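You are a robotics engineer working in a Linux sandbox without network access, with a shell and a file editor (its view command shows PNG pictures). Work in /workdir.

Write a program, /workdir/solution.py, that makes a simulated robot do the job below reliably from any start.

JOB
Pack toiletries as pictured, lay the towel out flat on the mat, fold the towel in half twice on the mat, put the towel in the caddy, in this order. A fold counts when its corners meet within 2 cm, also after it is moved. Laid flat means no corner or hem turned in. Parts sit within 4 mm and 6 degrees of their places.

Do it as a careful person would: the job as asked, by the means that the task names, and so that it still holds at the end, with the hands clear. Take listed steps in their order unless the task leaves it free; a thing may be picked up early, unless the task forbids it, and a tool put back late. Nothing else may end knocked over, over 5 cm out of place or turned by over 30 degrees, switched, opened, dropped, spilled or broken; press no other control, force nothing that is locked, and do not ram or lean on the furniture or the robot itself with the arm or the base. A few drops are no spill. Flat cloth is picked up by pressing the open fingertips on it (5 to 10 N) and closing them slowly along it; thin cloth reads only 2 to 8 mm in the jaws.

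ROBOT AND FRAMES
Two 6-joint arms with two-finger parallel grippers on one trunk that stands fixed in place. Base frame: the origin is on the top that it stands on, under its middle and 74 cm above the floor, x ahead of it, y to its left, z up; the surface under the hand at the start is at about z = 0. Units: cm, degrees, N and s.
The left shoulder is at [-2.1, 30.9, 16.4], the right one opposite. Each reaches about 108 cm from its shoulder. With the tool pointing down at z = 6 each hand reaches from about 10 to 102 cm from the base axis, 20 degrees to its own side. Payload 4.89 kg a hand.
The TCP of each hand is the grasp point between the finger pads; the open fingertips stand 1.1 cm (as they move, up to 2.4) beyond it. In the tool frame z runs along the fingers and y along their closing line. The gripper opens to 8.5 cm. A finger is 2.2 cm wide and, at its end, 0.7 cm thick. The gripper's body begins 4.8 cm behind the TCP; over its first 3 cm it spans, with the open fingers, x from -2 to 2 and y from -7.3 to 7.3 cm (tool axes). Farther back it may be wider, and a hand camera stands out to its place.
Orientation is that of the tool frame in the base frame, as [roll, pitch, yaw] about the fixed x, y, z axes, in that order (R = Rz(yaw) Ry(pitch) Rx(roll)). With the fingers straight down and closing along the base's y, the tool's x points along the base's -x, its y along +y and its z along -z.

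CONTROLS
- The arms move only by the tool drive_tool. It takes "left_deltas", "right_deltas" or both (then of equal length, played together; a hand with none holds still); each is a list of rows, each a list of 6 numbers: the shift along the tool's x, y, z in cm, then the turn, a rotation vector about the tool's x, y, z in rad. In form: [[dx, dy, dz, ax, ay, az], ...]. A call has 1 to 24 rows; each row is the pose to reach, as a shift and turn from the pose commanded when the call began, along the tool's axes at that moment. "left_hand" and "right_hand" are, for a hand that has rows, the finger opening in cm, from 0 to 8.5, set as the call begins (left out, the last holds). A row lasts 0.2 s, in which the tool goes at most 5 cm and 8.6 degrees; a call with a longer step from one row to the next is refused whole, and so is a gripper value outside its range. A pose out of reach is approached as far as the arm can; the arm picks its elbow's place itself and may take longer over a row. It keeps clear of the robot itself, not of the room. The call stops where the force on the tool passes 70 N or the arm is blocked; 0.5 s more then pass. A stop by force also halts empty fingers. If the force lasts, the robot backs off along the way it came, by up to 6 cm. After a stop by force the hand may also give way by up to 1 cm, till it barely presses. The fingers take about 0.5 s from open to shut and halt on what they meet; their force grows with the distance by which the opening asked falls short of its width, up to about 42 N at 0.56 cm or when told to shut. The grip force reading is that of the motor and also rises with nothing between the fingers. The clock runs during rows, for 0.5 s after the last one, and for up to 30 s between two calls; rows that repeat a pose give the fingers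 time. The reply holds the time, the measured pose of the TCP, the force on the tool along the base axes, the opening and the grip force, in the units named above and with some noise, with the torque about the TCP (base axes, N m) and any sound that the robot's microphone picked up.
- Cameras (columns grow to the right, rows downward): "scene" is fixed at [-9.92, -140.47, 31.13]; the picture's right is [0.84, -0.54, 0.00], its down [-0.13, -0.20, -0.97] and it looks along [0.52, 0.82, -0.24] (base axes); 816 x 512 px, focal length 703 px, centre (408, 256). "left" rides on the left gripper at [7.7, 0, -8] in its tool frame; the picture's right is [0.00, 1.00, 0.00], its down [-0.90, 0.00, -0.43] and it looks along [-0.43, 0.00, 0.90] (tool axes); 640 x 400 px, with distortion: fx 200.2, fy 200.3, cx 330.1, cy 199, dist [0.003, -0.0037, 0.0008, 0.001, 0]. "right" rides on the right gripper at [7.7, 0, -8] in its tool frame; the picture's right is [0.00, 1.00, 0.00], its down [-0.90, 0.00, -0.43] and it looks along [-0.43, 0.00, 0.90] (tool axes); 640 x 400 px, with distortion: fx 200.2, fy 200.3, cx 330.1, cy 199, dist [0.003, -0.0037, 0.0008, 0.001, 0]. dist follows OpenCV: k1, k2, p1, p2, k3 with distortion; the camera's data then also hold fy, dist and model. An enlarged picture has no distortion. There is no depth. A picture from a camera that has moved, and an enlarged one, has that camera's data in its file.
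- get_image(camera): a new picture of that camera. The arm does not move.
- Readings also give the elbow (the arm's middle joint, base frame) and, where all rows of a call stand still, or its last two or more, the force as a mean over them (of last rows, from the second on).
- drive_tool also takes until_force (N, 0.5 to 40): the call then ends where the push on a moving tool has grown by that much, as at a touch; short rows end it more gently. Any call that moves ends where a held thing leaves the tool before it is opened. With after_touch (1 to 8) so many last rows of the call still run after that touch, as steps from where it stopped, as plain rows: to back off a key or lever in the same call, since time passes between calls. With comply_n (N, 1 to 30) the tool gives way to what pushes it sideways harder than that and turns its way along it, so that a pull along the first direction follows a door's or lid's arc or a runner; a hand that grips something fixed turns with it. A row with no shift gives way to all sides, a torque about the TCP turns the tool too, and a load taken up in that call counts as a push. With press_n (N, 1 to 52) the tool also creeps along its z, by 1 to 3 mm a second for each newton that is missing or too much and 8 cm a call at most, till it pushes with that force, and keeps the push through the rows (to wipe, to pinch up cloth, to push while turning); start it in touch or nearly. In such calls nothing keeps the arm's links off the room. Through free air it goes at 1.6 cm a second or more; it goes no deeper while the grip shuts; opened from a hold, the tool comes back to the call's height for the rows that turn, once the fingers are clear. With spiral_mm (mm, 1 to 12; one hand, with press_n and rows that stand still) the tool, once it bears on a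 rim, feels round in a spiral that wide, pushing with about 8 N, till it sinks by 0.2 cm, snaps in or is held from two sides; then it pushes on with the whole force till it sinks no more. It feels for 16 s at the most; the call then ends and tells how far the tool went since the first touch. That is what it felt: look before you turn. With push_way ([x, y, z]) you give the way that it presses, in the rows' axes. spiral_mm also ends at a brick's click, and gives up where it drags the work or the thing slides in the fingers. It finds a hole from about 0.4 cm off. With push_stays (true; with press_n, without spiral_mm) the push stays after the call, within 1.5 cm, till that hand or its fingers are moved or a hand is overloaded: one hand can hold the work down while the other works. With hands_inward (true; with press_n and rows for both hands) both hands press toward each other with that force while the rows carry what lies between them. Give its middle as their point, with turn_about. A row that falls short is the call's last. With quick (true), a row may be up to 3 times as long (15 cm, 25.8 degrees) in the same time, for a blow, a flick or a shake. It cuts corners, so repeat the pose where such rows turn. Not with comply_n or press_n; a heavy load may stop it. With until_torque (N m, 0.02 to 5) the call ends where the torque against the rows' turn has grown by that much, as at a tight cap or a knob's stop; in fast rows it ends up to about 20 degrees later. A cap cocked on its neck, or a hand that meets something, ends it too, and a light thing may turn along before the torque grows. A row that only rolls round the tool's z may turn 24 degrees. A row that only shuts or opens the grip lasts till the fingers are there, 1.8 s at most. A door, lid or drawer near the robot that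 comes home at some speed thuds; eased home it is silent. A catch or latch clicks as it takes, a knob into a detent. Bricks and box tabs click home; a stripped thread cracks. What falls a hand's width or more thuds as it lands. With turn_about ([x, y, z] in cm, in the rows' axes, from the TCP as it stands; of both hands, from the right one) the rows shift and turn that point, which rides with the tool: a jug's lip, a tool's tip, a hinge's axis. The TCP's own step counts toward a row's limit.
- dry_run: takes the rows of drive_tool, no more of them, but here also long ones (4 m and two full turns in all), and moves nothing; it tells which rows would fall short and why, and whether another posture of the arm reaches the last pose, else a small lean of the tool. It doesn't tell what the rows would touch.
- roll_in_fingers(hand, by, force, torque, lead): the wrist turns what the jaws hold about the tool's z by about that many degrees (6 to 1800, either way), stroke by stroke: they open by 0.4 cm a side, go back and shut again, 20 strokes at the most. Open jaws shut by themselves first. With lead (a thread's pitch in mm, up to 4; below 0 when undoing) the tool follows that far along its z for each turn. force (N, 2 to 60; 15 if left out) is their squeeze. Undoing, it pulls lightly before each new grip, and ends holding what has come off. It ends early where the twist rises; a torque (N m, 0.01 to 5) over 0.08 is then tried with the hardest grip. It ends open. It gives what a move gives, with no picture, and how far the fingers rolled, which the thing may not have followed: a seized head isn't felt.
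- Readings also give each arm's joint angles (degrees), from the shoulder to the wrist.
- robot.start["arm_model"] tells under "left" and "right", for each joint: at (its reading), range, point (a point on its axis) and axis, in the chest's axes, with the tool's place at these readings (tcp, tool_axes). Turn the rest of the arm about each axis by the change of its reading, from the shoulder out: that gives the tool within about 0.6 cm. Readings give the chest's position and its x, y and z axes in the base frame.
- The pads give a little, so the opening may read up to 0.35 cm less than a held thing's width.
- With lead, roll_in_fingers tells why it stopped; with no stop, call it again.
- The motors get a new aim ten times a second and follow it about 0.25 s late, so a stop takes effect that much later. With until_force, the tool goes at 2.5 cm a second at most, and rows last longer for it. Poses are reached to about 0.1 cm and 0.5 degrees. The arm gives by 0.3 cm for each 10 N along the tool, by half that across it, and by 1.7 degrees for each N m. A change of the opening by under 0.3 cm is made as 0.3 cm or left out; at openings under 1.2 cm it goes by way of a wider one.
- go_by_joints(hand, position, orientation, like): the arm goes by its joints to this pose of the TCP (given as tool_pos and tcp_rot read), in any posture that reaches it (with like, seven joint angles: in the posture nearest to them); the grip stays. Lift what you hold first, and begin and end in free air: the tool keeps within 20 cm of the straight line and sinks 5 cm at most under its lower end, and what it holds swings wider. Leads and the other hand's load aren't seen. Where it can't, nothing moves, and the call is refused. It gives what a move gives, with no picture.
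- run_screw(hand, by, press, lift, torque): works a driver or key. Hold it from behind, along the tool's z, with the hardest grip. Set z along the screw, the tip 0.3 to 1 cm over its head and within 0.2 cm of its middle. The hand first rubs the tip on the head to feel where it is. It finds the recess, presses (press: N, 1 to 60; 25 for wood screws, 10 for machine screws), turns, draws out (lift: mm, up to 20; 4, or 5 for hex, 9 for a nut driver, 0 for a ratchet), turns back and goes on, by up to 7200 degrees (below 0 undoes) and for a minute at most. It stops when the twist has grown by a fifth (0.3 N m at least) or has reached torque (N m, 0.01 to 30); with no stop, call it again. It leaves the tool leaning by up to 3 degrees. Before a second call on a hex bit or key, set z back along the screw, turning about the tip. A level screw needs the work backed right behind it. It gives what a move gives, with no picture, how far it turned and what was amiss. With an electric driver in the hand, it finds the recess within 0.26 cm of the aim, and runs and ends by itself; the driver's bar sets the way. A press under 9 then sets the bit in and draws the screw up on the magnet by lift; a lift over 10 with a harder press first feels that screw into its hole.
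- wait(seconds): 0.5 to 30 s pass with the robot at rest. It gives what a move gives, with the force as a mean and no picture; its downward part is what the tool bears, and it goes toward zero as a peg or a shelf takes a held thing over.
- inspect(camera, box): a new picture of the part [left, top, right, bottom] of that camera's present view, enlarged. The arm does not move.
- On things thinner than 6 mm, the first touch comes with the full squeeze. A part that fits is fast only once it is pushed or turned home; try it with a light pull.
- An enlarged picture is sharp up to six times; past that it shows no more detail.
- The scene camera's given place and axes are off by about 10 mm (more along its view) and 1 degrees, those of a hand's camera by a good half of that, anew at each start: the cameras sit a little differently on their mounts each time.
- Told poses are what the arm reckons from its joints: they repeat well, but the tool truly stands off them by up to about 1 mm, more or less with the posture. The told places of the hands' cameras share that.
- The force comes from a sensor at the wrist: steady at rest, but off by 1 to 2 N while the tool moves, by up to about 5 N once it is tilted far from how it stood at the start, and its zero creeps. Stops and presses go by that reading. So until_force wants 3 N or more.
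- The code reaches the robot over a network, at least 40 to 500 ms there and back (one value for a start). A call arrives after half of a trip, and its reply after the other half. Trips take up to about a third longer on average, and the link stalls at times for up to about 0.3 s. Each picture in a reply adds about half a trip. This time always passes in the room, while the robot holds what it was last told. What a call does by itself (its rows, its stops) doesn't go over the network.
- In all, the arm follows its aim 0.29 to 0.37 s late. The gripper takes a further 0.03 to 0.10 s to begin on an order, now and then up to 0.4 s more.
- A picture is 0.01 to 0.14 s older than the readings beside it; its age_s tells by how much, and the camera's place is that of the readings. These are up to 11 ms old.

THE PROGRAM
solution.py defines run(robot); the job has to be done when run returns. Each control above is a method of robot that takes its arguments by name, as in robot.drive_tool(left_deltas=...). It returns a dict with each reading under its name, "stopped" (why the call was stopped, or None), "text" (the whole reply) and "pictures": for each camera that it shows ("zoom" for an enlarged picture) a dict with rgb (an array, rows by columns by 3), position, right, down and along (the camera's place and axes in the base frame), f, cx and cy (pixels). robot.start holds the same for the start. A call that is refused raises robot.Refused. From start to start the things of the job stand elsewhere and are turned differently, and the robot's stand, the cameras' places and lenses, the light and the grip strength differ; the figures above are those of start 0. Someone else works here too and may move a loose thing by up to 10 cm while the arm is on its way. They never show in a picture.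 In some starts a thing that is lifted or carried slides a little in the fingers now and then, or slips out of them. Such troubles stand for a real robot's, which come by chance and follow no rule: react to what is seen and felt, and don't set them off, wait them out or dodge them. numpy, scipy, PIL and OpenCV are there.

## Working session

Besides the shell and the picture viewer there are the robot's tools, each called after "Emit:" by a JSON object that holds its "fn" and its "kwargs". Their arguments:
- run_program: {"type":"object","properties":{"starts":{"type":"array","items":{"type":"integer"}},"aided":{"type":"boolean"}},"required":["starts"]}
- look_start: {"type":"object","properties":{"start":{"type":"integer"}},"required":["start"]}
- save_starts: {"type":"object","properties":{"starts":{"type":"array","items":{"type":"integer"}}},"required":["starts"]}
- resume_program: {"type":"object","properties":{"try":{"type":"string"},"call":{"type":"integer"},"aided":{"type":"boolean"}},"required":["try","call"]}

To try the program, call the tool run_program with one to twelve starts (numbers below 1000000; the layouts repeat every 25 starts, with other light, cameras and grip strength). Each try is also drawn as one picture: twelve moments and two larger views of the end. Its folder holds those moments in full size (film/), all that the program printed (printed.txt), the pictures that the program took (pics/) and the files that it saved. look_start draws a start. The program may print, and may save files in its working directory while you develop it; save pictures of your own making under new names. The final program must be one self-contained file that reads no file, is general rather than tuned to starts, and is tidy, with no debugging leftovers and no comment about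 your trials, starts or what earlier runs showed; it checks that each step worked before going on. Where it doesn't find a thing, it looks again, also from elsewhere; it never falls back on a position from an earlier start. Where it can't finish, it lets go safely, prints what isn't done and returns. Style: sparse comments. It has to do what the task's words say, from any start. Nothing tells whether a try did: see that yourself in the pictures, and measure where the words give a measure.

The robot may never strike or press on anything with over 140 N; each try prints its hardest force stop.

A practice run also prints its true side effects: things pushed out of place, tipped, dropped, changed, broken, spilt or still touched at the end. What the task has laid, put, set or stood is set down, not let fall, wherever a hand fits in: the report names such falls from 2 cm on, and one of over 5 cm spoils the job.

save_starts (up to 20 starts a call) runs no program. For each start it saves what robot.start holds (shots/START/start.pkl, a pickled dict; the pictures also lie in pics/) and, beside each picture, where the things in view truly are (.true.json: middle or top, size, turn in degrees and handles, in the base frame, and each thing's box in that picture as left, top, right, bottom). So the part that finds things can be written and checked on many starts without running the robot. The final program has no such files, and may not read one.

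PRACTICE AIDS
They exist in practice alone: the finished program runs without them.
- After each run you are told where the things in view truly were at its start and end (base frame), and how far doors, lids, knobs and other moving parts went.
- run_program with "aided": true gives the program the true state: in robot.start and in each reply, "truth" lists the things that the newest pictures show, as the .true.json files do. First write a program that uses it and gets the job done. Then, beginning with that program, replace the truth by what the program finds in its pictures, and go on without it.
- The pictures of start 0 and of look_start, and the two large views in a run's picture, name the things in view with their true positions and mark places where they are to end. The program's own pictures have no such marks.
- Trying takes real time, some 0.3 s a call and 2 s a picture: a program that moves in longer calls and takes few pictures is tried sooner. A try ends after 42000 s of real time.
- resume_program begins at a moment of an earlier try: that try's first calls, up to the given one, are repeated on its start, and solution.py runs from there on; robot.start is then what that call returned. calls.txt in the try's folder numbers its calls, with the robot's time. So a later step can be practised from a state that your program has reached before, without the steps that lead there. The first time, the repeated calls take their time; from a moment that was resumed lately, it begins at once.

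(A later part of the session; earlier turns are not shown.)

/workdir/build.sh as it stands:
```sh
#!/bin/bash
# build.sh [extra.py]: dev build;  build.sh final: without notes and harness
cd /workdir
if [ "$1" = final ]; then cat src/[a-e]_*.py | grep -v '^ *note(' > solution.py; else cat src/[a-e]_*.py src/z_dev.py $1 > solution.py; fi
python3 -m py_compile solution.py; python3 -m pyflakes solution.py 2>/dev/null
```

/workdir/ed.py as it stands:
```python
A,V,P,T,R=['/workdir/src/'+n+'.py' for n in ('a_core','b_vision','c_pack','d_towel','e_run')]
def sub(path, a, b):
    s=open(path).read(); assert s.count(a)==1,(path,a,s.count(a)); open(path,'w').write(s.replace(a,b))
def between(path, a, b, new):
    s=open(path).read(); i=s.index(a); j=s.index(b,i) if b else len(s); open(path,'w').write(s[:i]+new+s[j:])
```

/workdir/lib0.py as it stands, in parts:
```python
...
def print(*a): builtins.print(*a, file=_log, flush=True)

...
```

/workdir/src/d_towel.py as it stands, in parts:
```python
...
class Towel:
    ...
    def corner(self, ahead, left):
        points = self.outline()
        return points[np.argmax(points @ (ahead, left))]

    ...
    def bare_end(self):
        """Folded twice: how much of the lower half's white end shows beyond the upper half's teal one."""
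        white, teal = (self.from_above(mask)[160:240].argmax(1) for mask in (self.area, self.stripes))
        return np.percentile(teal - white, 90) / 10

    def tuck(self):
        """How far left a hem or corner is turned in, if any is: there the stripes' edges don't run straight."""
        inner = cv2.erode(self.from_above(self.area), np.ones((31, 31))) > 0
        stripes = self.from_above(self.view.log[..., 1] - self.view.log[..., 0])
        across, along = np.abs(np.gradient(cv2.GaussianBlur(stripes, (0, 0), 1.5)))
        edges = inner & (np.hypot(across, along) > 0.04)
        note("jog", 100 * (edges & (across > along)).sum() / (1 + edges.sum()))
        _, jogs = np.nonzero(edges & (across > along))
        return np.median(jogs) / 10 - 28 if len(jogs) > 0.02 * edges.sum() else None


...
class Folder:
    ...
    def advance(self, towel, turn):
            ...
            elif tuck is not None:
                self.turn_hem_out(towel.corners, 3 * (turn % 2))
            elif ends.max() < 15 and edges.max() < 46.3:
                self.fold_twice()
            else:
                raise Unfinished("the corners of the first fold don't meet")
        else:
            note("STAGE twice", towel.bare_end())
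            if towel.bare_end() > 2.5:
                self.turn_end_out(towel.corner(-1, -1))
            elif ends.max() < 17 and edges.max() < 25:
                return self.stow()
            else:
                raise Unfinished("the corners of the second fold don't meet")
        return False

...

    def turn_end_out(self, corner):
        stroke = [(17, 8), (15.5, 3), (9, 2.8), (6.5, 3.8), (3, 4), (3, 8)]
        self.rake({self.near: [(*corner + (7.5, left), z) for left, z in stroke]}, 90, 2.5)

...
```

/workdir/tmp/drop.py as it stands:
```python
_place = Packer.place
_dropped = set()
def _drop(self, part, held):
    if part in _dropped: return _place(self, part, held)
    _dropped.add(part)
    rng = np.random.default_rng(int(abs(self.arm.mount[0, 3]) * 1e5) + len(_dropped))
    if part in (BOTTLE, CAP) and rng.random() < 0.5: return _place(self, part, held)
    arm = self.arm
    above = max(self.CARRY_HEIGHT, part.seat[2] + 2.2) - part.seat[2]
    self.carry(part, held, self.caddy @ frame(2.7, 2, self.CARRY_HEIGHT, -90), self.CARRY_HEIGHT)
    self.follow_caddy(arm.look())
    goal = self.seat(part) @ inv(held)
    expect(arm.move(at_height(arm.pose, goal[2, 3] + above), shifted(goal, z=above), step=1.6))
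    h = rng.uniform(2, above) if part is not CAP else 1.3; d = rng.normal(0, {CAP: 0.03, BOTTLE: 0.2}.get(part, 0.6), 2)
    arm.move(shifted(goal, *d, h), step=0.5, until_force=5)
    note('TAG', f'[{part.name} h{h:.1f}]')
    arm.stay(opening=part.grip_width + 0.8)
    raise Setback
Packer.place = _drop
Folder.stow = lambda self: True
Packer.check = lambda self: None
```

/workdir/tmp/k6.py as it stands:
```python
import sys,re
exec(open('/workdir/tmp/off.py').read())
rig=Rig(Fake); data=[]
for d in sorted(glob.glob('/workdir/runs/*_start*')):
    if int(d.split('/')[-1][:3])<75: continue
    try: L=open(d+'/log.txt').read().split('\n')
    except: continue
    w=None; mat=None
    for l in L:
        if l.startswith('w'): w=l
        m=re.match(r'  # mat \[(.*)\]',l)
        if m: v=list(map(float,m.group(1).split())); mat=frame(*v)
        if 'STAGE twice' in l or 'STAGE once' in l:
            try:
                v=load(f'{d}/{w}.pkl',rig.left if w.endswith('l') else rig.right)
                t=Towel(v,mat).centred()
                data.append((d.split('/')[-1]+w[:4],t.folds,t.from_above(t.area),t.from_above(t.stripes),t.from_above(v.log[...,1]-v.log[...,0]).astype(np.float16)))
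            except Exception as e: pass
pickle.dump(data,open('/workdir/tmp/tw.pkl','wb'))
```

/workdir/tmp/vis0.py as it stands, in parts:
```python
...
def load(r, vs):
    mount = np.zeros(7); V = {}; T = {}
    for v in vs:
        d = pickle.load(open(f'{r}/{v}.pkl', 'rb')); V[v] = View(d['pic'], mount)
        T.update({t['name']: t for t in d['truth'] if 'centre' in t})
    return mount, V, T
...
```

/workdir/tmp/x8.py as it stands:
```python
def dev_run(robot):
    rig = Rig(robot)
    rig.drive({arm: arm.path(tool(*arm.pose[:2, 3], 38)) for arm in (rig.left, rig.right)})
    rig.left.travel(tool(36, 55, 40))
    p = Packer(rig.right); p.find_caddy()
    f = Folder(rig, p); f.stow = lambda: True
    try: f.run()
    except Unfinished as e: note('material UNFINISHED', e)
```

```bash
cd /workdir && sed -i "s/if 'STAGE twice' in l or 'STAGE once' in l:/if 'STAGE twice' in l or '# jog' in l:/" tmp/k6.py && python3 tmp/k6.py && cat > tmp/k7.py <<'E'
import pickle,cv2,numpy as np
D=pickle.load(open('/workdir/tmp/tw.pkl','rb'))
def jog(area,g,k,r):
    inner=cv2.erode(area,np.ones(k))>0
    a,b=np.abs(np.gradient(cv2.GaussianBlur(g.astype(np.float32),(0,0),1.5)))
    e=inner&(np.hypot(a,b)>0.04); return 100*(e&(a>r*b)).sum()/(1+e.sum())
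for F in (0,1,2):
  for r in (1,.7):
    o=sorted({(round(float(jog(a,g,(31+10*F,31),r)),1),n[:3]+n[9:]) for n,f,a,s,g in D if f==F and not n.startswith('113_start411')}); print(F,r,len(o),o[-5:])
E
python3 tmp/k7.py
```

```text
0 1 113 [(0.0, '119302w037'), (0.0, '119319w027'), (0.0, '119319w037'), (0.0, '119322w025'), (0.0, '119322w035')]
0 0.7 113 [(0.0, '119319w027'), (0.0, '119319w037'), (0.0, '119322w025'), (0.0, '119322w035'), (0.1, '119302w027')]
1 1 114 [(0.0, '119300w082'), (0.0, '119302w081'), (0.0, '119319w081'), (0.0, '119322w082'), (4.3, '118411w023')]
1 0.7 114 [(0.0, '119300w082'), (0.0, '119302w081'), (0.0, '119319w081'), (0.0, '119322w082'), (4.9, '118411w023')]
2 1 108 [(0.0, '119322w103'), (0.2, '10154w086'), (0.6, '07733w195'), (4.5, '119300w107'), (52.7, '09442w182')]
2 0.7 108 [(0.1, '10144w085'), (0.3, '10154w086'), (0.8, '07733w195'), (6.5, '119300w107'), (53.8, '09442w182')]
```

```bash
cd /workdir && cat > tmp/e.py <<'E'
from ed import *
sub(T,"np.ones((31, 31))) > 0","np.ones((31 + 10 * self.folds, 31))) > 0")
sub(T,"100 * (edges & (across > along))","100 * (edges & (across > 0.7 * along))")
sub(T,"np.nonzero(edges & (across > along))","np.nonzero(edges & (across > 0.7 * along))")
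sub(T,'''            if towel.bare_end() > 2.5:
                self.turn_end_out(towel.corner(-1, -1))
''','''            if tuck is not None or towel.bare_end() > 2.5:
                self.turn_end_out(towel.corner(-1, -1), 6.5)
''')
sub(T,"    def turn_end_out(self, corner):","    def turn_end_out(self, corner, opening=2.5):")
sub(T,"(7.5, left), z) for left, z in stroke]}, 90, 2.5)","(6.7, left), z) for left, z in stroke]}, 90, opening)")
E
PYTHONPATH=. python3 tmp/e.py; ./build.sh tmp/x8.py
```

```text
(no output)
```

Emit:
{"fn": "resume_program", "kwargs": {"try": "119_start300", "call": 104, "aided": true}}

```text
start 300: the program ran to its end; ended at 329 s after 30 calls; force stops 0; side effects: none; picture: runs/120_start300/film.png
truly, at the start (base frame, cm): caddy middle [29.4, -91.4, 1.6], turned -90.0 degrees; soap dish middle [29.2, -68.5, 1.3], turned -92.0 degrees; pink soap middle [37.7, -68.8, 1.6], turned -87.0 degrees; travel shampoo middle [43.5, -77.0, 5.1], turned -2.0 degrees; soap dish lid middle [46.0, -69.0, 1.5], turned -92.0 degrees; shampoo cap middle [32.5, -76.7, 1.3], turned 88.0 degrees; towel middle [33.1, -20.3, 0.4], its own corners [[21.3, 3.8, 0.3], [17.3, -40.1, 0.5], [44.6, -43.6, 0.4], [48.3, -0.3, 0.3]], 100% lying open; mat top [38.5, -33.0, 0.2], turned -90.0 degrees; caddy top [24.7, -91.4, 0.4], turned -90.0 degrees; mosquito trap middle [47.0, 4.5, 6.8], turned -90.0 degrees; white toiletry tray middle [37.7, -71.3, 0.6], turned -92.0 degrees; emergency lantern middle [47.3, 16.4, 7.5], turned -90.0 degrees; green lead middle [32.0, 13.8, 0.2]; yellow lead middle [22.5, 10.3, 0.2]; wifi router middle [48.1, 27.8, 7.3], turned -90.0 degrees; caddy leaflet middle [64.6, -82.0, 13.3], turned -90.0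 degrees
truly, at the end (base frame, cm): caddy middle [29.4, -91.4, 1.6], turned -90.0 degrees; soap dish middle [29.2, -68.5, 1.3], turned -92.0 degrees; pink soap middle [37.7, -68.8, 1.6], turned -87.0 degrees; travel shampoo middle [43.5, -77.0, 5.1], turned -2.0 degrees; soap dish lid middle [46.0, -69.0, 1.5], turned -92.0 degrees; shampoo cap middle [32.5, -76.7, 1.3], turned 88.0 degrees; towel middle [35.1, -44.7, 1.3], its own corners [[26.3, -53.3, 2.5], [27.3, -53.5, 0.4], [26.9, -54.0, 1.0], [27.3, -54.3, 1.5]], 27% lying open; mat top [38.5, -33.0, 0.2], turned -90.0 degrees; caddy top [24.7, -91.4, 0.4], turned -90.0 degrees; charging chart middle [63.9, 39.0, 18.7], turned -90.0 degrees; battery pack middle [47.1, 61.2, 6.9], turned -90.0 degrees; wifi router middle [48.1, 27.8, 7.3], turned -90.0 degrees; green small plug middle [34.2, 28.5, 0.5], turned 0.0 degrees; green wide plug middle [29.8, 28.7, 0.5], turned 0.0 degrees; yellow small plug middle [24.7, 24.2, 0.6], turned 0.0 degrees; emergency lantern middle [47.3, 16.4, 7.5], turned -90.0 degrees
```

```bash
cd /workdir && python3 s2.py 120; grep "sides\|jog" runs/120*/log.txt
```

```text
300: @22 twice (2.3 11.9)(-0.4 -0.5)(0.1 -0.8) =12.9 t6.3 @29 twice (-1.0 0.2)(-0.4 -0.5)(0.0 -0.8) =1.4 t3.6
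  # jog 7.29
  # sides [13.21 13.  ] [21.93 20.66] -2.20 [ -2.79 -11.62   0.    -9.91]
  # jog 0.00
  # sides [13.24 13.94] [21.87 21.32] None [ -3.18 -11.73   0.   -12.42]
```

```bash
cd /workdir && cp -r src tmp/src_120 && ./build.sh tmp/drop.py
```

```text
(no output)
```

Emit:
{"fn": "run_program", "kwargs": {"starts": [301,303,304,307,308,312,313,315,316,319,323,324], "aided": true}}

```text
start 301: the program ran to its end; ended at 399 s after 192 calls; force stops 0; side effects: none; picture: runs/121_start301/film.png
truly, at the start (base frame, cm): caddy middle [33.5, -93.0, 1.6], turned -91.0 degrees; soap dish middle [27.1, -69.8, 1.3], turned -86.0 degrees; pink soap middle [35.5, -69.3, 1.6], turned -81.0 degrees; travel shampoo middle [42.0, -77.0, 5.1], turned 4.0 degrees; soap dish lid middle [43.8, -68.8, 1.5], turned -86.0 degrees; shampoo cap middle [31.0, -77.7, 1.3], turned 94.0 degrees; towel middle [33.3, -21.4, 0.4], its own corners [[19.5, 1.7, 0.7], [19.1, -42.4, 0.4], [46.7, -43.8, 0.4], [46.9, -0.2, 0.3]], 100% lying open; mat top [38.5, -33.0, 0.2], turned -90.0 degrees; caddy top [28.8, -92.9, 0.4], turned -91.0 degrees; mosquito trap middle [47.0, 4.5, 6.8], turned -90.0 degrees; emergency lantern middle [47.3, 16.4, 7.5], turned -90.0 degrees; wifi router middle [48.1, 27.8, 7.3], turned -90.0 degrees; white toiletry tray middle [35.7, -71.8, 0.6], turned -86.0 degrees; green lead middle [32.0, 13.8, 0.2]; charging chart middle [63.9, 39.0, 18.7], turned -90.0 degrees
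truly, at the end (base frame, cm): caddy middle [33.5, -93.1, 1.6], turned -91.0 degrees; travel shampoo middle [46.0, -99.2, 5.1], turned -91.0 degrees; soap dish lid middle [46.3, -89.6, 2.6], turned -92.0 degrees; shampoo cap middle [46.0, -99.2, 9.5], turned 92.0 degrees; towel middle [36.1, -40.8, 1.4], its own corners [[30.3, -51.1, 2.2], [30.2, -51.3, 0.4], [30.1, -51.6, 1.0], [30.7, -52.0, 1.6]], 27% lying open; mat top [38.5, -33.0, 0.2], turned -90.0 degrees; caddy top [28.8, -93.0, 0.4], turned -91.0 degrees; charging chart middle [63.9, 39.0, 18.7], turned -90.0 degrees; battery pack middle [47.1, 61.2, 6.9], turned -90.0 degrees; wifi router middle [48.1, 27.8, 7.3], turned -90.0 degrees; green small plug middle [34.2, 28.5, 0.5], turned 0.0 degrees; green wide plug middle [29.8, 28.7, 0.5], turned 0.0 degrees; yellow small plug middle [24.7, 24.2, 0.6], turned 0.0 degrees; emergency lantern middle [47.3, 16.4, 7.5], turned -90.0 degrees; mosquito trap middle [47.0, 4.5, 6.8], turned -90.0 degrees; yellow wide plug middle [20.3, 24.2, 0.5], turned 0.0 degrees

start 303: the program ran to its end; ended at 497 s after 225 calls; force stops 0; side effects: none; picture: runs/121_start303/film.png
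truly, at the start (base frame, cm): caddy middle [36.1, -41.2, 1.6], turned -90.0 degrees; soap dish middle [32.0, -18.7, 1.3], turned -90.0 degrees; pink soap middle [40.5, -18.7, 1.6], turned -85.0 degrees; travel shampoo middle [46.5, -26.8, 5.1], turned 0.0 degrees; soap dish lid middle [48.8, -18.7, 1.5], turned -90.0 degrees; shampoo cap middle [35.5, -26.8, 1.3], turned 90.0 degrees; towel middle [37.9, 29.8, 0.4], its own corners [[21.8, 51.1, 1.0], [26.3, 7.3, 0.4], [53.8, 9.3, 0.4], [48.1, 50.4, 0.3]], 100% lying open; mat top [38.5, 17.0, 0.2], turned -90.0 degrees; caddy top [31.4, -41.2, 0.4], turned -90.0 degrees; caddy leaflet middle [64.6, -32.0, 13.3], turned -90.0 degrees; white toiletry tray middle [40.5, -21.2, 0.6], turned -90.0 degrees
truly, at the end (base frame, cm): caddy middle [36.5, -41.6, 1.6], turned -89.0 degrees; soap dish middle [37.1, -37.8, 1.3], turned -179.0 degrees; pink soap middle [36.9, -38.5, 2.9], turned -179.0 degrees; travel shampoo middle [46.5, -26.8, 5.1], turned 0.0 degrees; soap dish lid middle [48.8, -18.7, 1.5], turned -90.0 degrees; shampoo cap middle [35.5, -26.8, 1.3], turned 90.0 degrees; towel middle [37.9, 29.8, 0.4], its own corners [[21.8, 51.1, 1.0], [26.3, 7.3, 0.4], [53.8, 9.3, 0.4], [48.1, 50.4, 0.3]], 100% lying open; mat top [38.5, 17.0, 0.2], turned -90.0 degrees; caddy top [31.8, -41.7, 0.4], turned -89.0 degrees; white toiletry tray middle [40.5, -21.2, 0.6], turned -90.0 degrees; caddy leaflet middle [64.6, -32.0, 13.3], turned -90.0 degrees; mosquito trap middle [46.6, 55.4, 6.9], turned -94.0 degrees; emergency lantern middle [47.3, 66.4, 7.5], turned -90.0 degrees; green lead middle [32.0, 63.8, 0.2]; yellow lead middle [22.5, 60.3, 0.2]
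Not done: packing the toiletries; laying out, folding and stowing the towel (the soap would not go into its place).

start 304: the program ran to its end; ended at 529 s after 235 calls; force stops 0; side effects: none; picture: runs/121_start304/film.png
truly, at the start (base frame, cm): caddy middle [35.3, -51.2, 1.6], turned -92.0 degrees; soap dish middle [31.5, -28.5, 1.3], turned -90.0 degrees; pink soap middle [40.0, -28.5, 1.6], turned -85.0 degrees; travel shampoo middle [46.0, -36.6, 5.1], turned 0.0 degrees; soap dish lid middle [48.3, -28.5, 1.5], turned -90.0 degrees; shampoo cap middle [35.0, -36.6, 1.3], turned 90.0 degrees; towel middle [33.2, 20.2, 0.4], its own corners [[20.4, 43.8, 0.5], [18.2, -0.3, 0.4], [45.7, -2.5, 0.4], [47.0, 40.6, 0.1]], 100% lying open; mat top [38.5, 7.0, 0.2], turned -90.0 degrees; caddy top [30.6, -51.0, 0.4], turned -92.0 degrees; caddy leaflet middle [64.6, -42.0, 13.3], turned -90.0 degrees; white toiletry tray middle [40.0, -31.0, 0.6], turned -90.0 degrees
truly, at the end (base frame, cm): caddy middle [35.5, -51.2, 1.6], turned -92.0 degrees; soap dish middle [48.2, -47.9, 1.3], turned -92.0 degrees; pink soap middle [48.2, -48.0, 2.0], turned -92.0 degrees; travel shampoo middle [47.9, -57.5, 5.1], turned -92.0 degrees; soap dish lid middle [48.2, -47.9, 2.6], turned -92.0 degrees; shampoo cap middle [47.9, -57.5, 9.5], turned 84.0 degrees; towel middle [35.3, -0.3, 1.3], its own corners [[28.4, -10.0, 2.2], [29.1, -10.5, 0.4], [29.1, -10.8, 1.0], [28.8, -11.3, 1.6]], 27% lying open; mat top [38.5, 7.0, 0.2], turned -90.0 degrees; caddy top [30.8, -51.0, 0.4], turned -92.0 degrees; caddy leaflet middle [64.6, -42.0, 13.3], turned -90.0 degrees; white toiletry tray middle [40.0, -31.0, 0.6], turned -90.0 degrees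; mosquito trap middle [46.8, 44.5, 6.8], turned -91.0 degrees

start 307: the program ran to its end; ended at 356 s after 189 calls; force stops 0; side effects: none; picture: runs/121_start307/film.png
truly, at the start (base frame, cm): caddy middle [36.3, -43.5, 1.6], turned -89.0 degrees; soap dish middle [28.3, -19.2, 1.3], turned -95.0 degrees; pink soap middle [36.8, -19.9, 1.6], turned -90.0 degrees; travel shampoo middle [42.1, -28.5, 5.1], turned -5.0 degrees; soap dish lid middle [45.1, -20.6, 1.5], turned -95.0 degrees; shampoo cap middle [31.1, -27.6, 1.3], turned 85.0 degrees; towel middle [36.8, 28.9, 0.4], its own corners [[23.5, 52.1, 1.0], [22.3, 8.1, 0.4], [49.8, 6.4, 0.4], [50.6, 49.8, 0.5]], 100% lying open; mat top [38.5, 17.0, 0.2], turned -90.0 degrees; caddy top [31.6, -43.6, 0.4], turned -89.0 degrees; caddy leaflet middle [64.6, -32.0, 13.3], turned -90.0 degrees
truly, at the end (base frame, cm): caddy middle [36.3, -43.5, 1.6], turned -89.0 degrees; soap dish middle [49.0, -39.4, 1.3], turned -89.0 degrees; pink soap middle [49.1, -39.5, 2.0], turned -89.0 degrees; travel shampoo middle [49.2, -49.0, 5.1], turned -89.0 degrees; soap dish lid middle [49.0, -39.4, 2.6], turned -89.0 degrees; shampoo cap middle [49.2, -49.0, 9.5], turned 79.0 degrees; towel middle [35.9, 9.3, 1.4], its own corners [[30.4, -0.9, 2.4], [29.9, -1.0, 0.4], [29.5, -1.5, 1.0], [30.2, -1.9, 1.5]], 28% lying open; mat top [38.5, 17.0, 0.2], turned -90.0 degrees; caddy top [31.6, -43.6, 0.4], turned -89.0 degrees; caddy leaflet middle [64.6, -32.0, 13.3], turned -90.0 degrees; white toiletry tray middle [36.6, -22.4, 0.6], turned -95.0 degrees; mosquito trap middle [47.0, 54.5, 6.8], turned -90.0 degrees

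start 308: the program ran to its end; ended at 483 s after 238 calls; force stops 0; side effects: none; picture: runs/121_start308/film.png
truly, at the start (base frame, cm): caddy middle [31.1, -61.9, 1.6], turned -94.0 degrees; soap dish middle [31.5, -38.5, 1.3], turned -90.0 degrees; pink soap middle [40.0, -38.5, 1.6], turned -85.0 degrees; travel shampoo middle [46.0, -46.6, 5.1], turned 0.0 degrees; soap dish lid middle [48.3, -38.5, 1.5], turned -90.0 degrees; shampoo cap middle [35.0, -46.6, 1.3], turned 90.0 degrees; towel middle [37.8, 10.8, 0.5], its own corners [[23.0, 33.2, 1.0], [25.0, -10.7, 0.4], [52.3, -10.6, 0.4], [48.9, 29.9, 1.5]], 99% lying open; mat top [38.5, -3.0, 0.2], turned -90.0 degrees; caddy top [26.4, -61.5, 0.4], turned -94.0 degrees; mosquito trap middle [47.0, 34.5, 6.8], turned -90.0 degrees
truly, at the end (base frame, cm): caddy middle [31.1, -61.9, 1.6], turned -94.0 degrees; soap dish middle [44.1, -58.9, 1.3], turned -94.0 degrees; pink soap middle [44.1, -58.8, 2.0], turned -94.0 degrees; travel shampoo middle [43.3, -68.6, 5.1], turned -94.0 degrees; soap dish lid middle [44.1, -58.9, 2.6], turned -94.0 degrees; shampoo cap middle [43.3, -68.6, 9.5], turned 84.0 degrees; towel middle [36.0, -10.8, 1.3], its own corners [[30.2, -21.4, 2.2], [30.4, -21.2, 0.4], [30.5, -21.8, 1.2], [30.8, -22.1, 1.8]], 28% lying open; mat top [38.5, -3.0, 0.2], turned -90.0 degrees; caddy top [26.4, -61.6, 0.4], turned -94.0 degrees; emergency lantern middle [47.3, 46.4, 7.5], turned -90.0 degrees; mosquito trap middle [47.0, 34.5, 6.8], turned -90.0 degrees; wifi router middle [48.1, 57.8, 7.3], turned -90.0 degrees; green lead middle [32.0, 43.8, 0.2]; green small plug middle [34.2, 58.5, 0.5], turned 0.0 degrees; yellow small plug middle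 [24.7, 54.2, 0.6], turned 0.0 degrees; green wide plug middle [29.8, 58.7, 0.5], turned 0.0 degrees

start 312: the program ran to its end; ended at 420 s after 214 calls; force stops 0; side effects: none; picture: runs/121_start312/film.png
truly, at the start (base frame, cm): caddy middle [36.4, -41.8, 1.6], turned -87.0 degrees; soap dish middle [30.2, -18.6, 1.3], turned -90.0 degrees; pink soap middle [38.7, -18.6, 1.6], turned -85.0 degrees; travel shampoo middle [44.7, -26.7, 5.1], turned 0.0 degrees; soap dish lid middle [47.0, -18.6, 1.5], turned -90.0 degrees; shampoo cap middle [33.7, -26.7, 1.3], turned 90.0 degrees; towel middle [33.6, 30.9, 0.4], its own corners [[20.7, 54.5, 0.3], [18.6, 10.4, 0.4], [46.0, 8.0, 0.4], [47.7, 51.7, 0.2]], 100% lying open; mat top [38.5, 17.0, 0.2], turned -90.0 degrees; caddy top [31.7, -42.0, 0.4], turned -87.0 degrees; caddy leaflet middle [64.6, -32.0, 13.3], turned -90.0 degrees; white toiletry tray middle [38.7, -21.1, 0.6], turned -90.0 degrees
truly, at the end (base frame, cm): caddy middle [36.4, -41.8, 1.6], turned -88.0 degrees; soap dish middle [48.9, -37.5, 1.3], turned -88.0 degrees; pink soap middle [48.9, -37.4, 2.0], turned -88.0 degrees; travel shampoo middle [49.4, -47.0, 5.1], turned -88.0 degrees; soap dish lid middle [48.9, -37.5, 2.6], turned -88.0 degrees; shampoo cap middle [49.4, -47.0, 9.5], turned 93.0 degrees; towel middle [35.9, 9.2, 1.4], its own corners [[30.2, -0.9, 2.3], [29.7, -0.9, 0.4], [29.6, -1.6, 1.0], [30.5, -2.4, 1.4]], 28% lying open; mat top [38.5, 17.0, 0.2], turned -90.0 degrees; caddy top [31.7, -42.0, 0.4], turned -88.0 degrees; caddy leaflet middle [64.6, -32.0, 13.3], turned -90.0 degrees; white toiletry tray middle [38.7, -21.1, 0.6], turned -90.0 degrees; mosquito trap middle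 [46.2, 55.4, 6.8], turned -93.0 degrees

start 313: the program ran to its end; ended at 410 s after 183 calls; force stops 0; side effects: none; picture: runs/121_start313/film.png
truly, at the start (base frame, cm): caddy middle [34.4, -92.1, 1.6], turned -85.0 degrees; soap dish middle [31.5, -68.5, 1.3], turned -90.0 degrees; pink soap middle [40.0, -68.5, 1.6], turned -85.0 degrees; travel shampoo middle [46.0, -76.6, 5.1], turned 0.0 degrees; soap dish lid middle [48.3, -68.5, 1.5], turned -90.0 degrees; shampoo cap middle [35.0, -76.6, 1.3], turned 90.0 degrees; towel middle [31.7, -20.2, 0.4], its own corners [[19.1, 2.9, 0.6], [17.1, -41.0, 0.4], [44.6, -42.6, 0.4], [45.1, 0.7, 0.1]], 100% lying open; mat top [38.5, -33.0, 0.2], turned -90.0 degrees; caddy top [29.7, -92.5, 0.4], turned -85.0 degrees; mosquito trap middle [47.0, 4.6, 6.9], turned -89.0 degrees; white toiletry tray middle [40.0, -71.0, 0.6], turned -90.0 degrees; emergency lantern middle [47.3, 16.4, 7.5], turned -90.0 degrees; green lead middle [32.0, 13.8, 0.2]; yellow lead middle [22.5, 10.3, 0.2]; wifi router middle [48.1, 27.8, 7.3], turned -90.0 degrees; caddy leaflet middle [64.6, -82.0, 13.3], turned -90.0 degrees
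truly, at the end (base frame, cm): caddy middle [34.4, -92.2, 1.6], turned -85.0 degrees; soap dish middle [46.8, -87.2, 1.3], turned -85.0 degrees; pink soap middle [46.9, -87.0, 2.0], turned -86.0 degrees; travel shampoo middle [47.5, -96.9, 5.1], turned -86.0 degrees; soap dish lid middle [46.8, -87.2, 2.6], turned -85.0 degrees; shampoo cap middle [47.5, -96.9, 9.5], turned 95.0 degrees; towel middle [33.8, -40.4, 1.4], its own corners [[26.7, -50.2, 2.3], [26.8, -50.1, 0.4], [27.0, -50.9, 1.1], [27.2, -51.0, 1.6]], 27% lying open; mat top [38.5, -33.0, 0.2], turned -90.0 degrees; caddy top [29.7, -92.5, 0.4], turned -85.0 degrees; charging chart middle [63.9, 39.0, 18.7], turned -90.0 degrees; battery pack middle [47.1, 61.2, 6.9], turned -90.0 degrees; wifi router middle [48.1, 27.8, 7.3], turned -90.0 degrees; green small plug middle [34.2, 28.5, 0.5], turned 0.0 degrees; green wide plug middle [29.8, 28.7, 0.5], turned 0.0 degrees; yellow small plug middle [24.7, 24.2, 0.6], turned 0.0 degrees; emergency lantern middle [47.3, 16.4, 7.5], turned -90.0 degrees

start 315: the program ran to its end; ended at 537 s after 217 calls; force stops 0; side effects: none; picture: runs/121_start315/film.png
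truly, at the start (base frame, cm): caddy middle [33.6, -93.3, 1.6], turned -90.0 degrees; soap dish middle [31.8, -69.6, 1.3], turned -92.0 degrees; pink soap middle [40.3, -69.9, 1.6], turned -87.0 degrees; travel shampoo middle [46.0, -78.2, 5.1], turned -2.0 degrees; soap dish lid middle [48.6, -70.2, 1.5], turned -92.0 degrees; shampoo cap middle [35.0, -77.8, 1.3], turned 88.0 degrees; towel middle [34.2, -20.5, 0.4], its own corners [[21.8, 3.3, 0.7], [19.0, -40.7, 0.4], [46.4, -43.4, 0.4], [48.7, -0.3, 0.3]], 100% lying open; mat top [38.5, -33.0, 0.2], turned -90.0 degrees; caddy top [28.9, -93.4, 0.4], turned -90.0 degrees; mosquito trap middle [47.0, 4.5, 6.8], turned -90.0 degrees; emergency lantern middle [47.3, 16.4, 7.5], turned -90.0 degrees; white toiletry tray middle [40.2, -72.4, 0.6], turned -92.0 degrees; green lead middle [32.0, 13.8, 0.2]; yellow lead middle [22.5, 10.3, 0.2]; wifi router middle [48.1, 27.8, 7.3], turned -90.0 degrees; caddy leaflet middle [64.6, -82.0, 13.3], turned -90.0 degrees
truly, at the end (base frame, cm): caddy middle [33.8, -93.2, 1.6], turned -90.0 degrees; soap dish middle [46.5, -89.2, 1.3], turned -90.0 degrees; travel shampoo middle [46.5, -98.9, 5.1], turned -90.0 degrees; soap dish lid middle [46.5, -89.2, 2.6], turned -90.0 degrees; shampoo cap middle [46.5, -98.9, 9.5], turned 88.0 degrees; towel middle [35.9, -41.0, 1.4], its own corners [[29.6, -50.5, 2.2], [30.0, -51.4, 0.4], [30.1, -52.1, 1.0], [30.1, -52.3, 1.6]], 28% lying open; mat top [38.5, -33.0, 0.2], turned -90.0 degrees; caddy top [29.1, -93.3, 0.4], turned -90.0 degrees; charging chart middle [63.9, 39.0, 18.7], turned -90.0 degrees; wifi router middle [48.1, 27.8, 7.3], turned -90.0 degrees; green small plug middle [34.2, 28.5, 0.5], turned 0.0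 degrees; green wide plug middle [29.8, 28.7, 0.5], turned 0.0 degrees; yellow small plug middle [24.7, 24.2, 0.6], turned 0.0 degrees; emergency lantern middle [47.3, 16.4, 7.5], turned -90.0 degrees; mosquito trap middle [47.0, 4.5, 6.8], turned -90.0 degrees

start 316: the program ran to its end; ended at 408 s after 209 calls; force stops 0; side effects: none; picture: runs/121_start316/film.png
truly, at the start (base frame, cm): caddy middle [36.0, -41.6, 1.6], turned -90.0 degrees; soap dish middle [31.5, -18.5, 1.3], turned -90.0 degrees; pink soap middle [40.0, -18.5, 1.6], turned -85.0 degrees; travel shampoo middle [46.0, -26.6, 5.1], turned 0.0 degrees; soap dish lid middle [48.3, -18.5, 1.5], turned -90.0 degrees; shampoo cap middle [35.0, -26.6, 1.3], turned 90.0 degrees; towel middle [38.4, 29.2, 0.4], its own corners [[26.7, 53.2, 0.3], [22.6, 9.3, 0.4], [50.0, 5.8, 0.4], [53.2, 49.7, 0.9]], 100% lying open; mat top [38.5, 17.0, 0.2], turned -90.0 degrees; caddy top [31.3, -41.6, 0.4], turned -90.0 degrees; caddy leaflet middle [64.6, -32.0, 13.3], turned -90.0 degrees; white toiletry tray middle [40.0, -21.0, 0.6], turned -90.0 degrees
truly, at the end (base frame, cm): caddy middle [36.0, -41.6, 1.6], turned -90.0 degrees; soap dish middle [48.7, -37.9, 1.3], turned -90.0 degrees; pink soap middle [48.8, -37.9, 2.0], turned -89.0 degrees; travel shampoo middle [48.7, -47.4, 5.1], turned -90.0 degrees; soap dish lid middle [48.7, -37.9, 2.6], turned -90.0 degrees; shampoo cap middle [48.7, -47.4, 9.5], turned 86.0 degrees; towel middle [35.8, 9.6, 1.4], its own corners [[30.0, -0.5, 2.2], [29.7, -0.7, 0.4], [29.6, -1.0, 1.0], [30.5, -1.8, 1.5]], 27% lying open; mat top [38.5, 17.0, 0.2], turned -90.0 degrees; caddy top [31.3, -41.6, 0.4], turned -90.0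 degrees; caddy leaflet middle [64.6, -32.0, 13.3], turned -90.0 degrees; white toiletry tray middle [40.0, -21.0, 0.6], turned -90.0 degrees; mosquito trap middle [47.0, 54.5, 6.8], turned -90.0 degrees

start 319: the program ran to its end; ended at 413 s after 193 calls; force stops 0; side effects: none; picture: runs/121_start319/film.png
truly, at the start (base frame, cm): caddy middle [36.5, -37.1, 1.6], turned -92.0 degrees; soap dish middle [22.2, -14.2, 1.3], turned -87.0 degrees; pink soap middle [30.7, -13.8, 1.6], turned -82.0 degrees; travel shampoo middle [37.1, -21.6, 5.1], turned 3.0 degrees; soap dish lid middle [39.0, -13.4, 1.5], turned -87.0 degrees; shampoo cap middle [26.1, -22.1, 1.3], turned 93.0 degrees; towel middle [37.0, 34.7, 0.5], its own corners [[17.9, 53.5, 0.3], [27.9, 11.3, 0.4], [54.9, 16.2, 0.4], [44.6, 54.8, 2.0]], 100% lying open; mat top [38.5, 22.0, 0.2], turned -90.0 degrees; caddy top [31.8, -36.9, 0.4], turned -92.0 degrees; caddy leaflet middle [64.6, -27.0, 13.3], turned -90.0 degrees; white toiletry tray middle [30.8, -16.3, 0.6], turned -87.0 degrees; mosquito trap middle [47.0, 59.5, 6.8], turned -90.0 degrees
truly, at the end (base frame, cm): caddy middle [36.5, -37.1, 1.6], turned -92.0 degrees; soap dish middle [49.4, -33.8, 1.3], turned -92.0 degrees; travel shampoo middle [49.0, -43.4, 5.1], turned -92.0 degrees; soap dish lid middle [49.4, -33.8, 2.6], turned -92.0 degrees; shampoo cap middle [49.0, -43.4, 9.5], turned 91.0 degrees; towel middle [36.1, 14.8, 1.4], its own corners [[31.4, 4.5, 2.4], [30.3, 4.1, 0.4], [30.0, 3.7, 1.3], [31.2, 3.4, 1.9]], 27% lying open; mat top [38.5, 22.0, 0.2], turned -90.0 degrees; caddy top [31.8, -36.9, 0.4], turned -92.0 degrees; caddy leaflet middle [64.6, -27.0, 13.3], turned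 -90.0 degrees; mosquito trap middle [47.0, 59.5, 6.8], turned -90.0 degrees; white toiletry tray middle [30.8, -16.3, 0.6], turned -87.0 degrees

start 323: the program ran to its end; ended at 467 s after 249 calls; force stops 0; side effects: none; picture: runs/121_start323/film.png
truly, at the start (base frame, cm): caddy middle [36.0, -43.1, 1.6], turned -91.0 degrees; soap dish middle [31.5, -18.5, 1.3], turned -90.0 degrees; pink soap middle [40.0, -18.5, 1.6], turned -85.0 degrees; travel shampoo middle [46.0, -26.6, 5.1], turned 0.0 degrees; soap dish lid middle [48.3, -18.5, 1.5], turned -90.0 degrees; shampoo cap middle [35.0, -26.6, 1.3], turned 90.0 degrees; towel middle [33.5, 29.6, 0.4], its own corners [[16.9, 50.6, 0.4], [22.3, 6.8, 0.4], [49.8, 9.3, 0.4], [43.9, 52.7, 0.1]], 100% lying open; mat top [38.5, 17.0, 0.2], turned -90.0 degrees; caddy top [31.3, -43.0, 0.4], turned -91.0 degrees; caddy leaflet middle [64.6, -32.0, 13.3], turned -90.0 degrees; white toiletry tray middle [40.0, -21.0, 0.6], turned -90.0 degrees
truly, at the end (base frame, cm): caddy middle [32.2, -43.4, 1.6], turned -91.0 degrees; soap dish middle [44.9, -39.9, 1.3], turned -92.0 degrees; pink soap middle [45.1, -39.9, 2.0], turned 89.0 degrees; travel shampoo middle [44.8, -49.4, 5.1], turned -91.0 degrees; soap dish lid middle [44.9, -39.9, 2.6], turned -92.0 degrees; shampoo cap middle [44.8, -49.4, 9.5], turned 88.0 degrees; towel middle [35.5, 8.4, 1.3], its own corners [[28.5, -1.2, 2.2], [29.5, -1.5, 0.4], [29.6, -2.5, 0.9], [29.2, -2.8, 1.4]], 29% lying open; mat top [38.5, 17.0, 0.2], turned -90.0 degrees; caddy top [27.5, -43.3, 0.4], turned -91.0 degrees; caddy leaflet middle [64.6, -32.0, 13.3], turned -90.0 degrees; white toiletry tray middle [40.0, -21.0,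 0.6], turned -90.0 degrees; mosquito trap middle [46.7, 53.8, 6.8], turned -85.0 degrees

start 324: the program ran to its end; ended at 426 s after 200 calls; force stops 0; side effects: none; picture: runs/121_start324/film.png
truly, at the start (base frame, cm): caddy middle [34.4, -61.9, 1.6], turned -93.0 degrees; soap dish middle [29.7, -38.5, 1.3], turned -90.0 degrees; pink soap middle [38.2, -38.5, 1.6], turned -85.0 degrees; travel shampoo middle [44.3, -46.5, 5.1], turned 0.0 degrees; soap dish lid middle [46.5, -38.4, 1.5], turned -90.0 degrees; shampoo cap middle [33.3, -46.6, 1.3], turned 90.0 degrees; towel middle [37.8, 11.1, 0.5], its own corners [[23.9, 33.9, 0.9], [24.3, -10.3, 0.4], [51.9, -10.5, 0.4], [49.6, 30.0, 0.4]], 100% lying open; mat top [38.5, -3.0, 0.2], turned -90.0 degrees; caddy top [29.7, -61.7, 0.4], turned -93.0 degrees; white toiletry tray middle [38.2, -41.0, 0.6], turned -90.0 degrees
truly, at the end (base frame, cm): caddy middle [34.6, -62.0, 1.6], turned -94.0 degrees; soap dish middle [47.5, -59.0, 1.3], turned -94.0 degrees; pink soap middle [47.7, -59.0, 2.0], turned -94.0 degrees; travel shampoo middle [46.8, -68.5, 5.1], turned -94.0 degrees; soap dish lid middle [47.5, -59.0, 2.6], turned -94.0 degrees; shampoo cap middle [46.8, -68.5, 9.5], turned 87.0 degrees; towel middle [35.7, -10.4, 1.4], its own corners [[29.2, -20.4, 2.2], [30.1, -20.8, 0.4], [29.6, -21.1, 1.0], [29.8, -21.5, 1.5]], 27% lying open; mat top [38.5, -3.0, 0.2], turned -90.0 degrees; caddy top [29.9, -61.7, 0.4], turned -94.0 degrees; emergency lantern middle [47.3, 46.4, 7.5], turned -90.0 degrees; wifi router middle [48.1, 57.8, 7.3], turned -90.0 degrees; mosquito trap middle [46.8, 34.4, 6.8], turned -88.0 degrees; green lead middle [32.0, 43.8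, 0.2]; green small plug middle [34.2, 58.5, 0.5], turned 0.0 degrees; yellow lead middle [22.5, 40.3, 0.2]; yellow wide plug middle [20.3, 54.2, 0.5], turned 0.0 degrees
```

```bash
cd /workdir && python3 s2.py 121
```

```text
301: [soap dish h4.1] SB@25:_drop SB@36:pack [soap h3.8] SB@53:_drop [dish lid h2.1] SB@71:_drop f f p0.44 p0.59 @170 once (-0.3 -1.0)(0.0 -0.4) p1.07 @189 twice (0.1 0.2)(-0.1 -0.3)(0.5 -0.7) =1.0 t3.3
303: [soap dish h2.5] SB@25:_drop [soap h3.1] SB@42:_drop SB@53:grip SB@64:grip SB@79:pack SB@94:grip SB@105:grip SB@120:grip SB@131:grip SB@142:grip SB@153:grip SB@164:grip SB@175:grip SB@186:grip SB@197:grip SB@208:grip SB@222:pack # UNFINISHED the soap would not go into its place
304: STOP@21 SB@21:carry [soap h2.5] SB@56:_drop SB@67:pack SB@78:pack [dish lid h2.3] SB@96:_drop SB@107:pack SB@139:pick f f p0.49 p0.45 @211 once (-0.3 -0.9)(0.1 -0.3) p1.08 @232 twice (-0.7 0.5)(0.0 -0.3)(-0.3 -0.8) =1.4 t3.3
307: [soap dish h2.8] SB@26:_drop SB@37:pack [soap h2.3] SB@55:_drop [dish lid h2.5] SB@73:_drop [shampoo h2.3] SB@96:_drop [shampoo cap h1.3] SB@113:_drop f f p0.4 p0.43 @165 once (-0.5 -1.2)(-0.4 -0.6) p0.95 @186 twice (0.5 0.1)(-0.4 -0.5)(0.3 -0.9) =1.1 t3.2
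308: [soap dish h3.7] SB@25:_drop SB@36:pack [soap h3.6] SB@53:_drop [dish lid h2.0] SB@71:_drop [shampoo cap h1.3] SB@112:_drop SB@126:pack SB@140:pack f f p0.4 p0.48 @214 once (0.0 -1.2)(0.1 -0.6) p0.88 @235 twice (-0.1 -0.2)(0.1 -0.7)(0.4 -0.9) =1.0 t3.2
312: [soap dish h2.4] SB@25:_drop SB@36:pack SB@47:pack [soap h2.7] SB@65:_drop [dish lid h2.3] SB@83:_drop STOP@101 SB@101:carry [shampoo cap h1.3] SB@136:_drop f f p0.61 p0.44 @192 once (-0.5 -1.4)(0.0 -0.7) p1.2 @211 twice (0.5 0.0)(-0.1 -0.7)(0.8 -1.5) =1.7 t3.3
313: [soap dish h3.6] SB@25:_drop [soap h3.5] SB@42:_drop [dish lid h3.0] SB@60:_drop f f p0.43 p0.43 @161 once (-0.5 -1.3)(0.2 -0.7) p0.92 @180 twice (-0.1 -0.1)(0.2 -0.8)(0.4 -0.9) =1.0 t3.1
315: [soap dish h3.6] SB@25:_drop SB@36:pack [soap h3.6] SB@53:_drop [dish lid h2.4] SB@71:_drop SB@82:pack SB@97:pack [shampoo h2.1] SB@120:_drop f f p0.44 p0.47 @195 once (-0.4 -1.5)(0.1 -0.7) p1.12 @214 twice (-0.4 0.9)(0.1 -0.7)(0.1 -0.9) =1.9 t3.2
316: [soap dish h3.5] SB@25:_drop SB@36:pack [soap h2.0] SB@53:_drop [dish lid h2.3] SB@71:_drop SB@82:pack SB@93:pack [shampoo cap h1.3] SB@134:_drop f f p0.59 p0.65 @187 once (-0.3 -1.0)(-0.2 -0.3) p1.0 @206 twice (0.3 0.2)(-0.1 -0.3)(0.8 -1.1) =1.4 t3.3
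319: [soap dish h4.1] SB@26:_drop SB@37:pack [soap h2.8] SB@55:_drop [dish lid h2.3] SB@73:_drop [shampoo h3.2] SB@96:_drop f f p0.44 p0.48 @171 once (-1.3 -1.7)(-0.3 -0.5) p1.23 @190 twice (1.1 0.4)(-0.3 -0.4)(0.9 -0.7) =1.6 t3.4
323: [soap dish h2.8] SB@25:_drop [soap h3.6] SB@43:_drop SB@54:grip SB@69:pack [dish lid h2.5] SB@105:_drop SB@116:pack SB@127:pack f f p0.4 p0.55 @227 once (-0.6 -1.8)(0.1 -0.9) p0.88 @246 twice (-1.0 0.3)(0.1 -1.0)(-0.3 -1.3) =1.7 t3.6
324: SB@22:pack [soap dish h4.1] SB@39:_drop [soap h2.2] SB@56:_drop [dish lid h2.6] SB@74:_drop SB@85:pack f f p0.44 p0.44 @174 once (0.0 -0.8)(-0.4 -0.3) p1.09 @197 twice (-0.9 0.4)(-0.5 -0.3)(-0.3 -0.7) =1.3 t3.7
```

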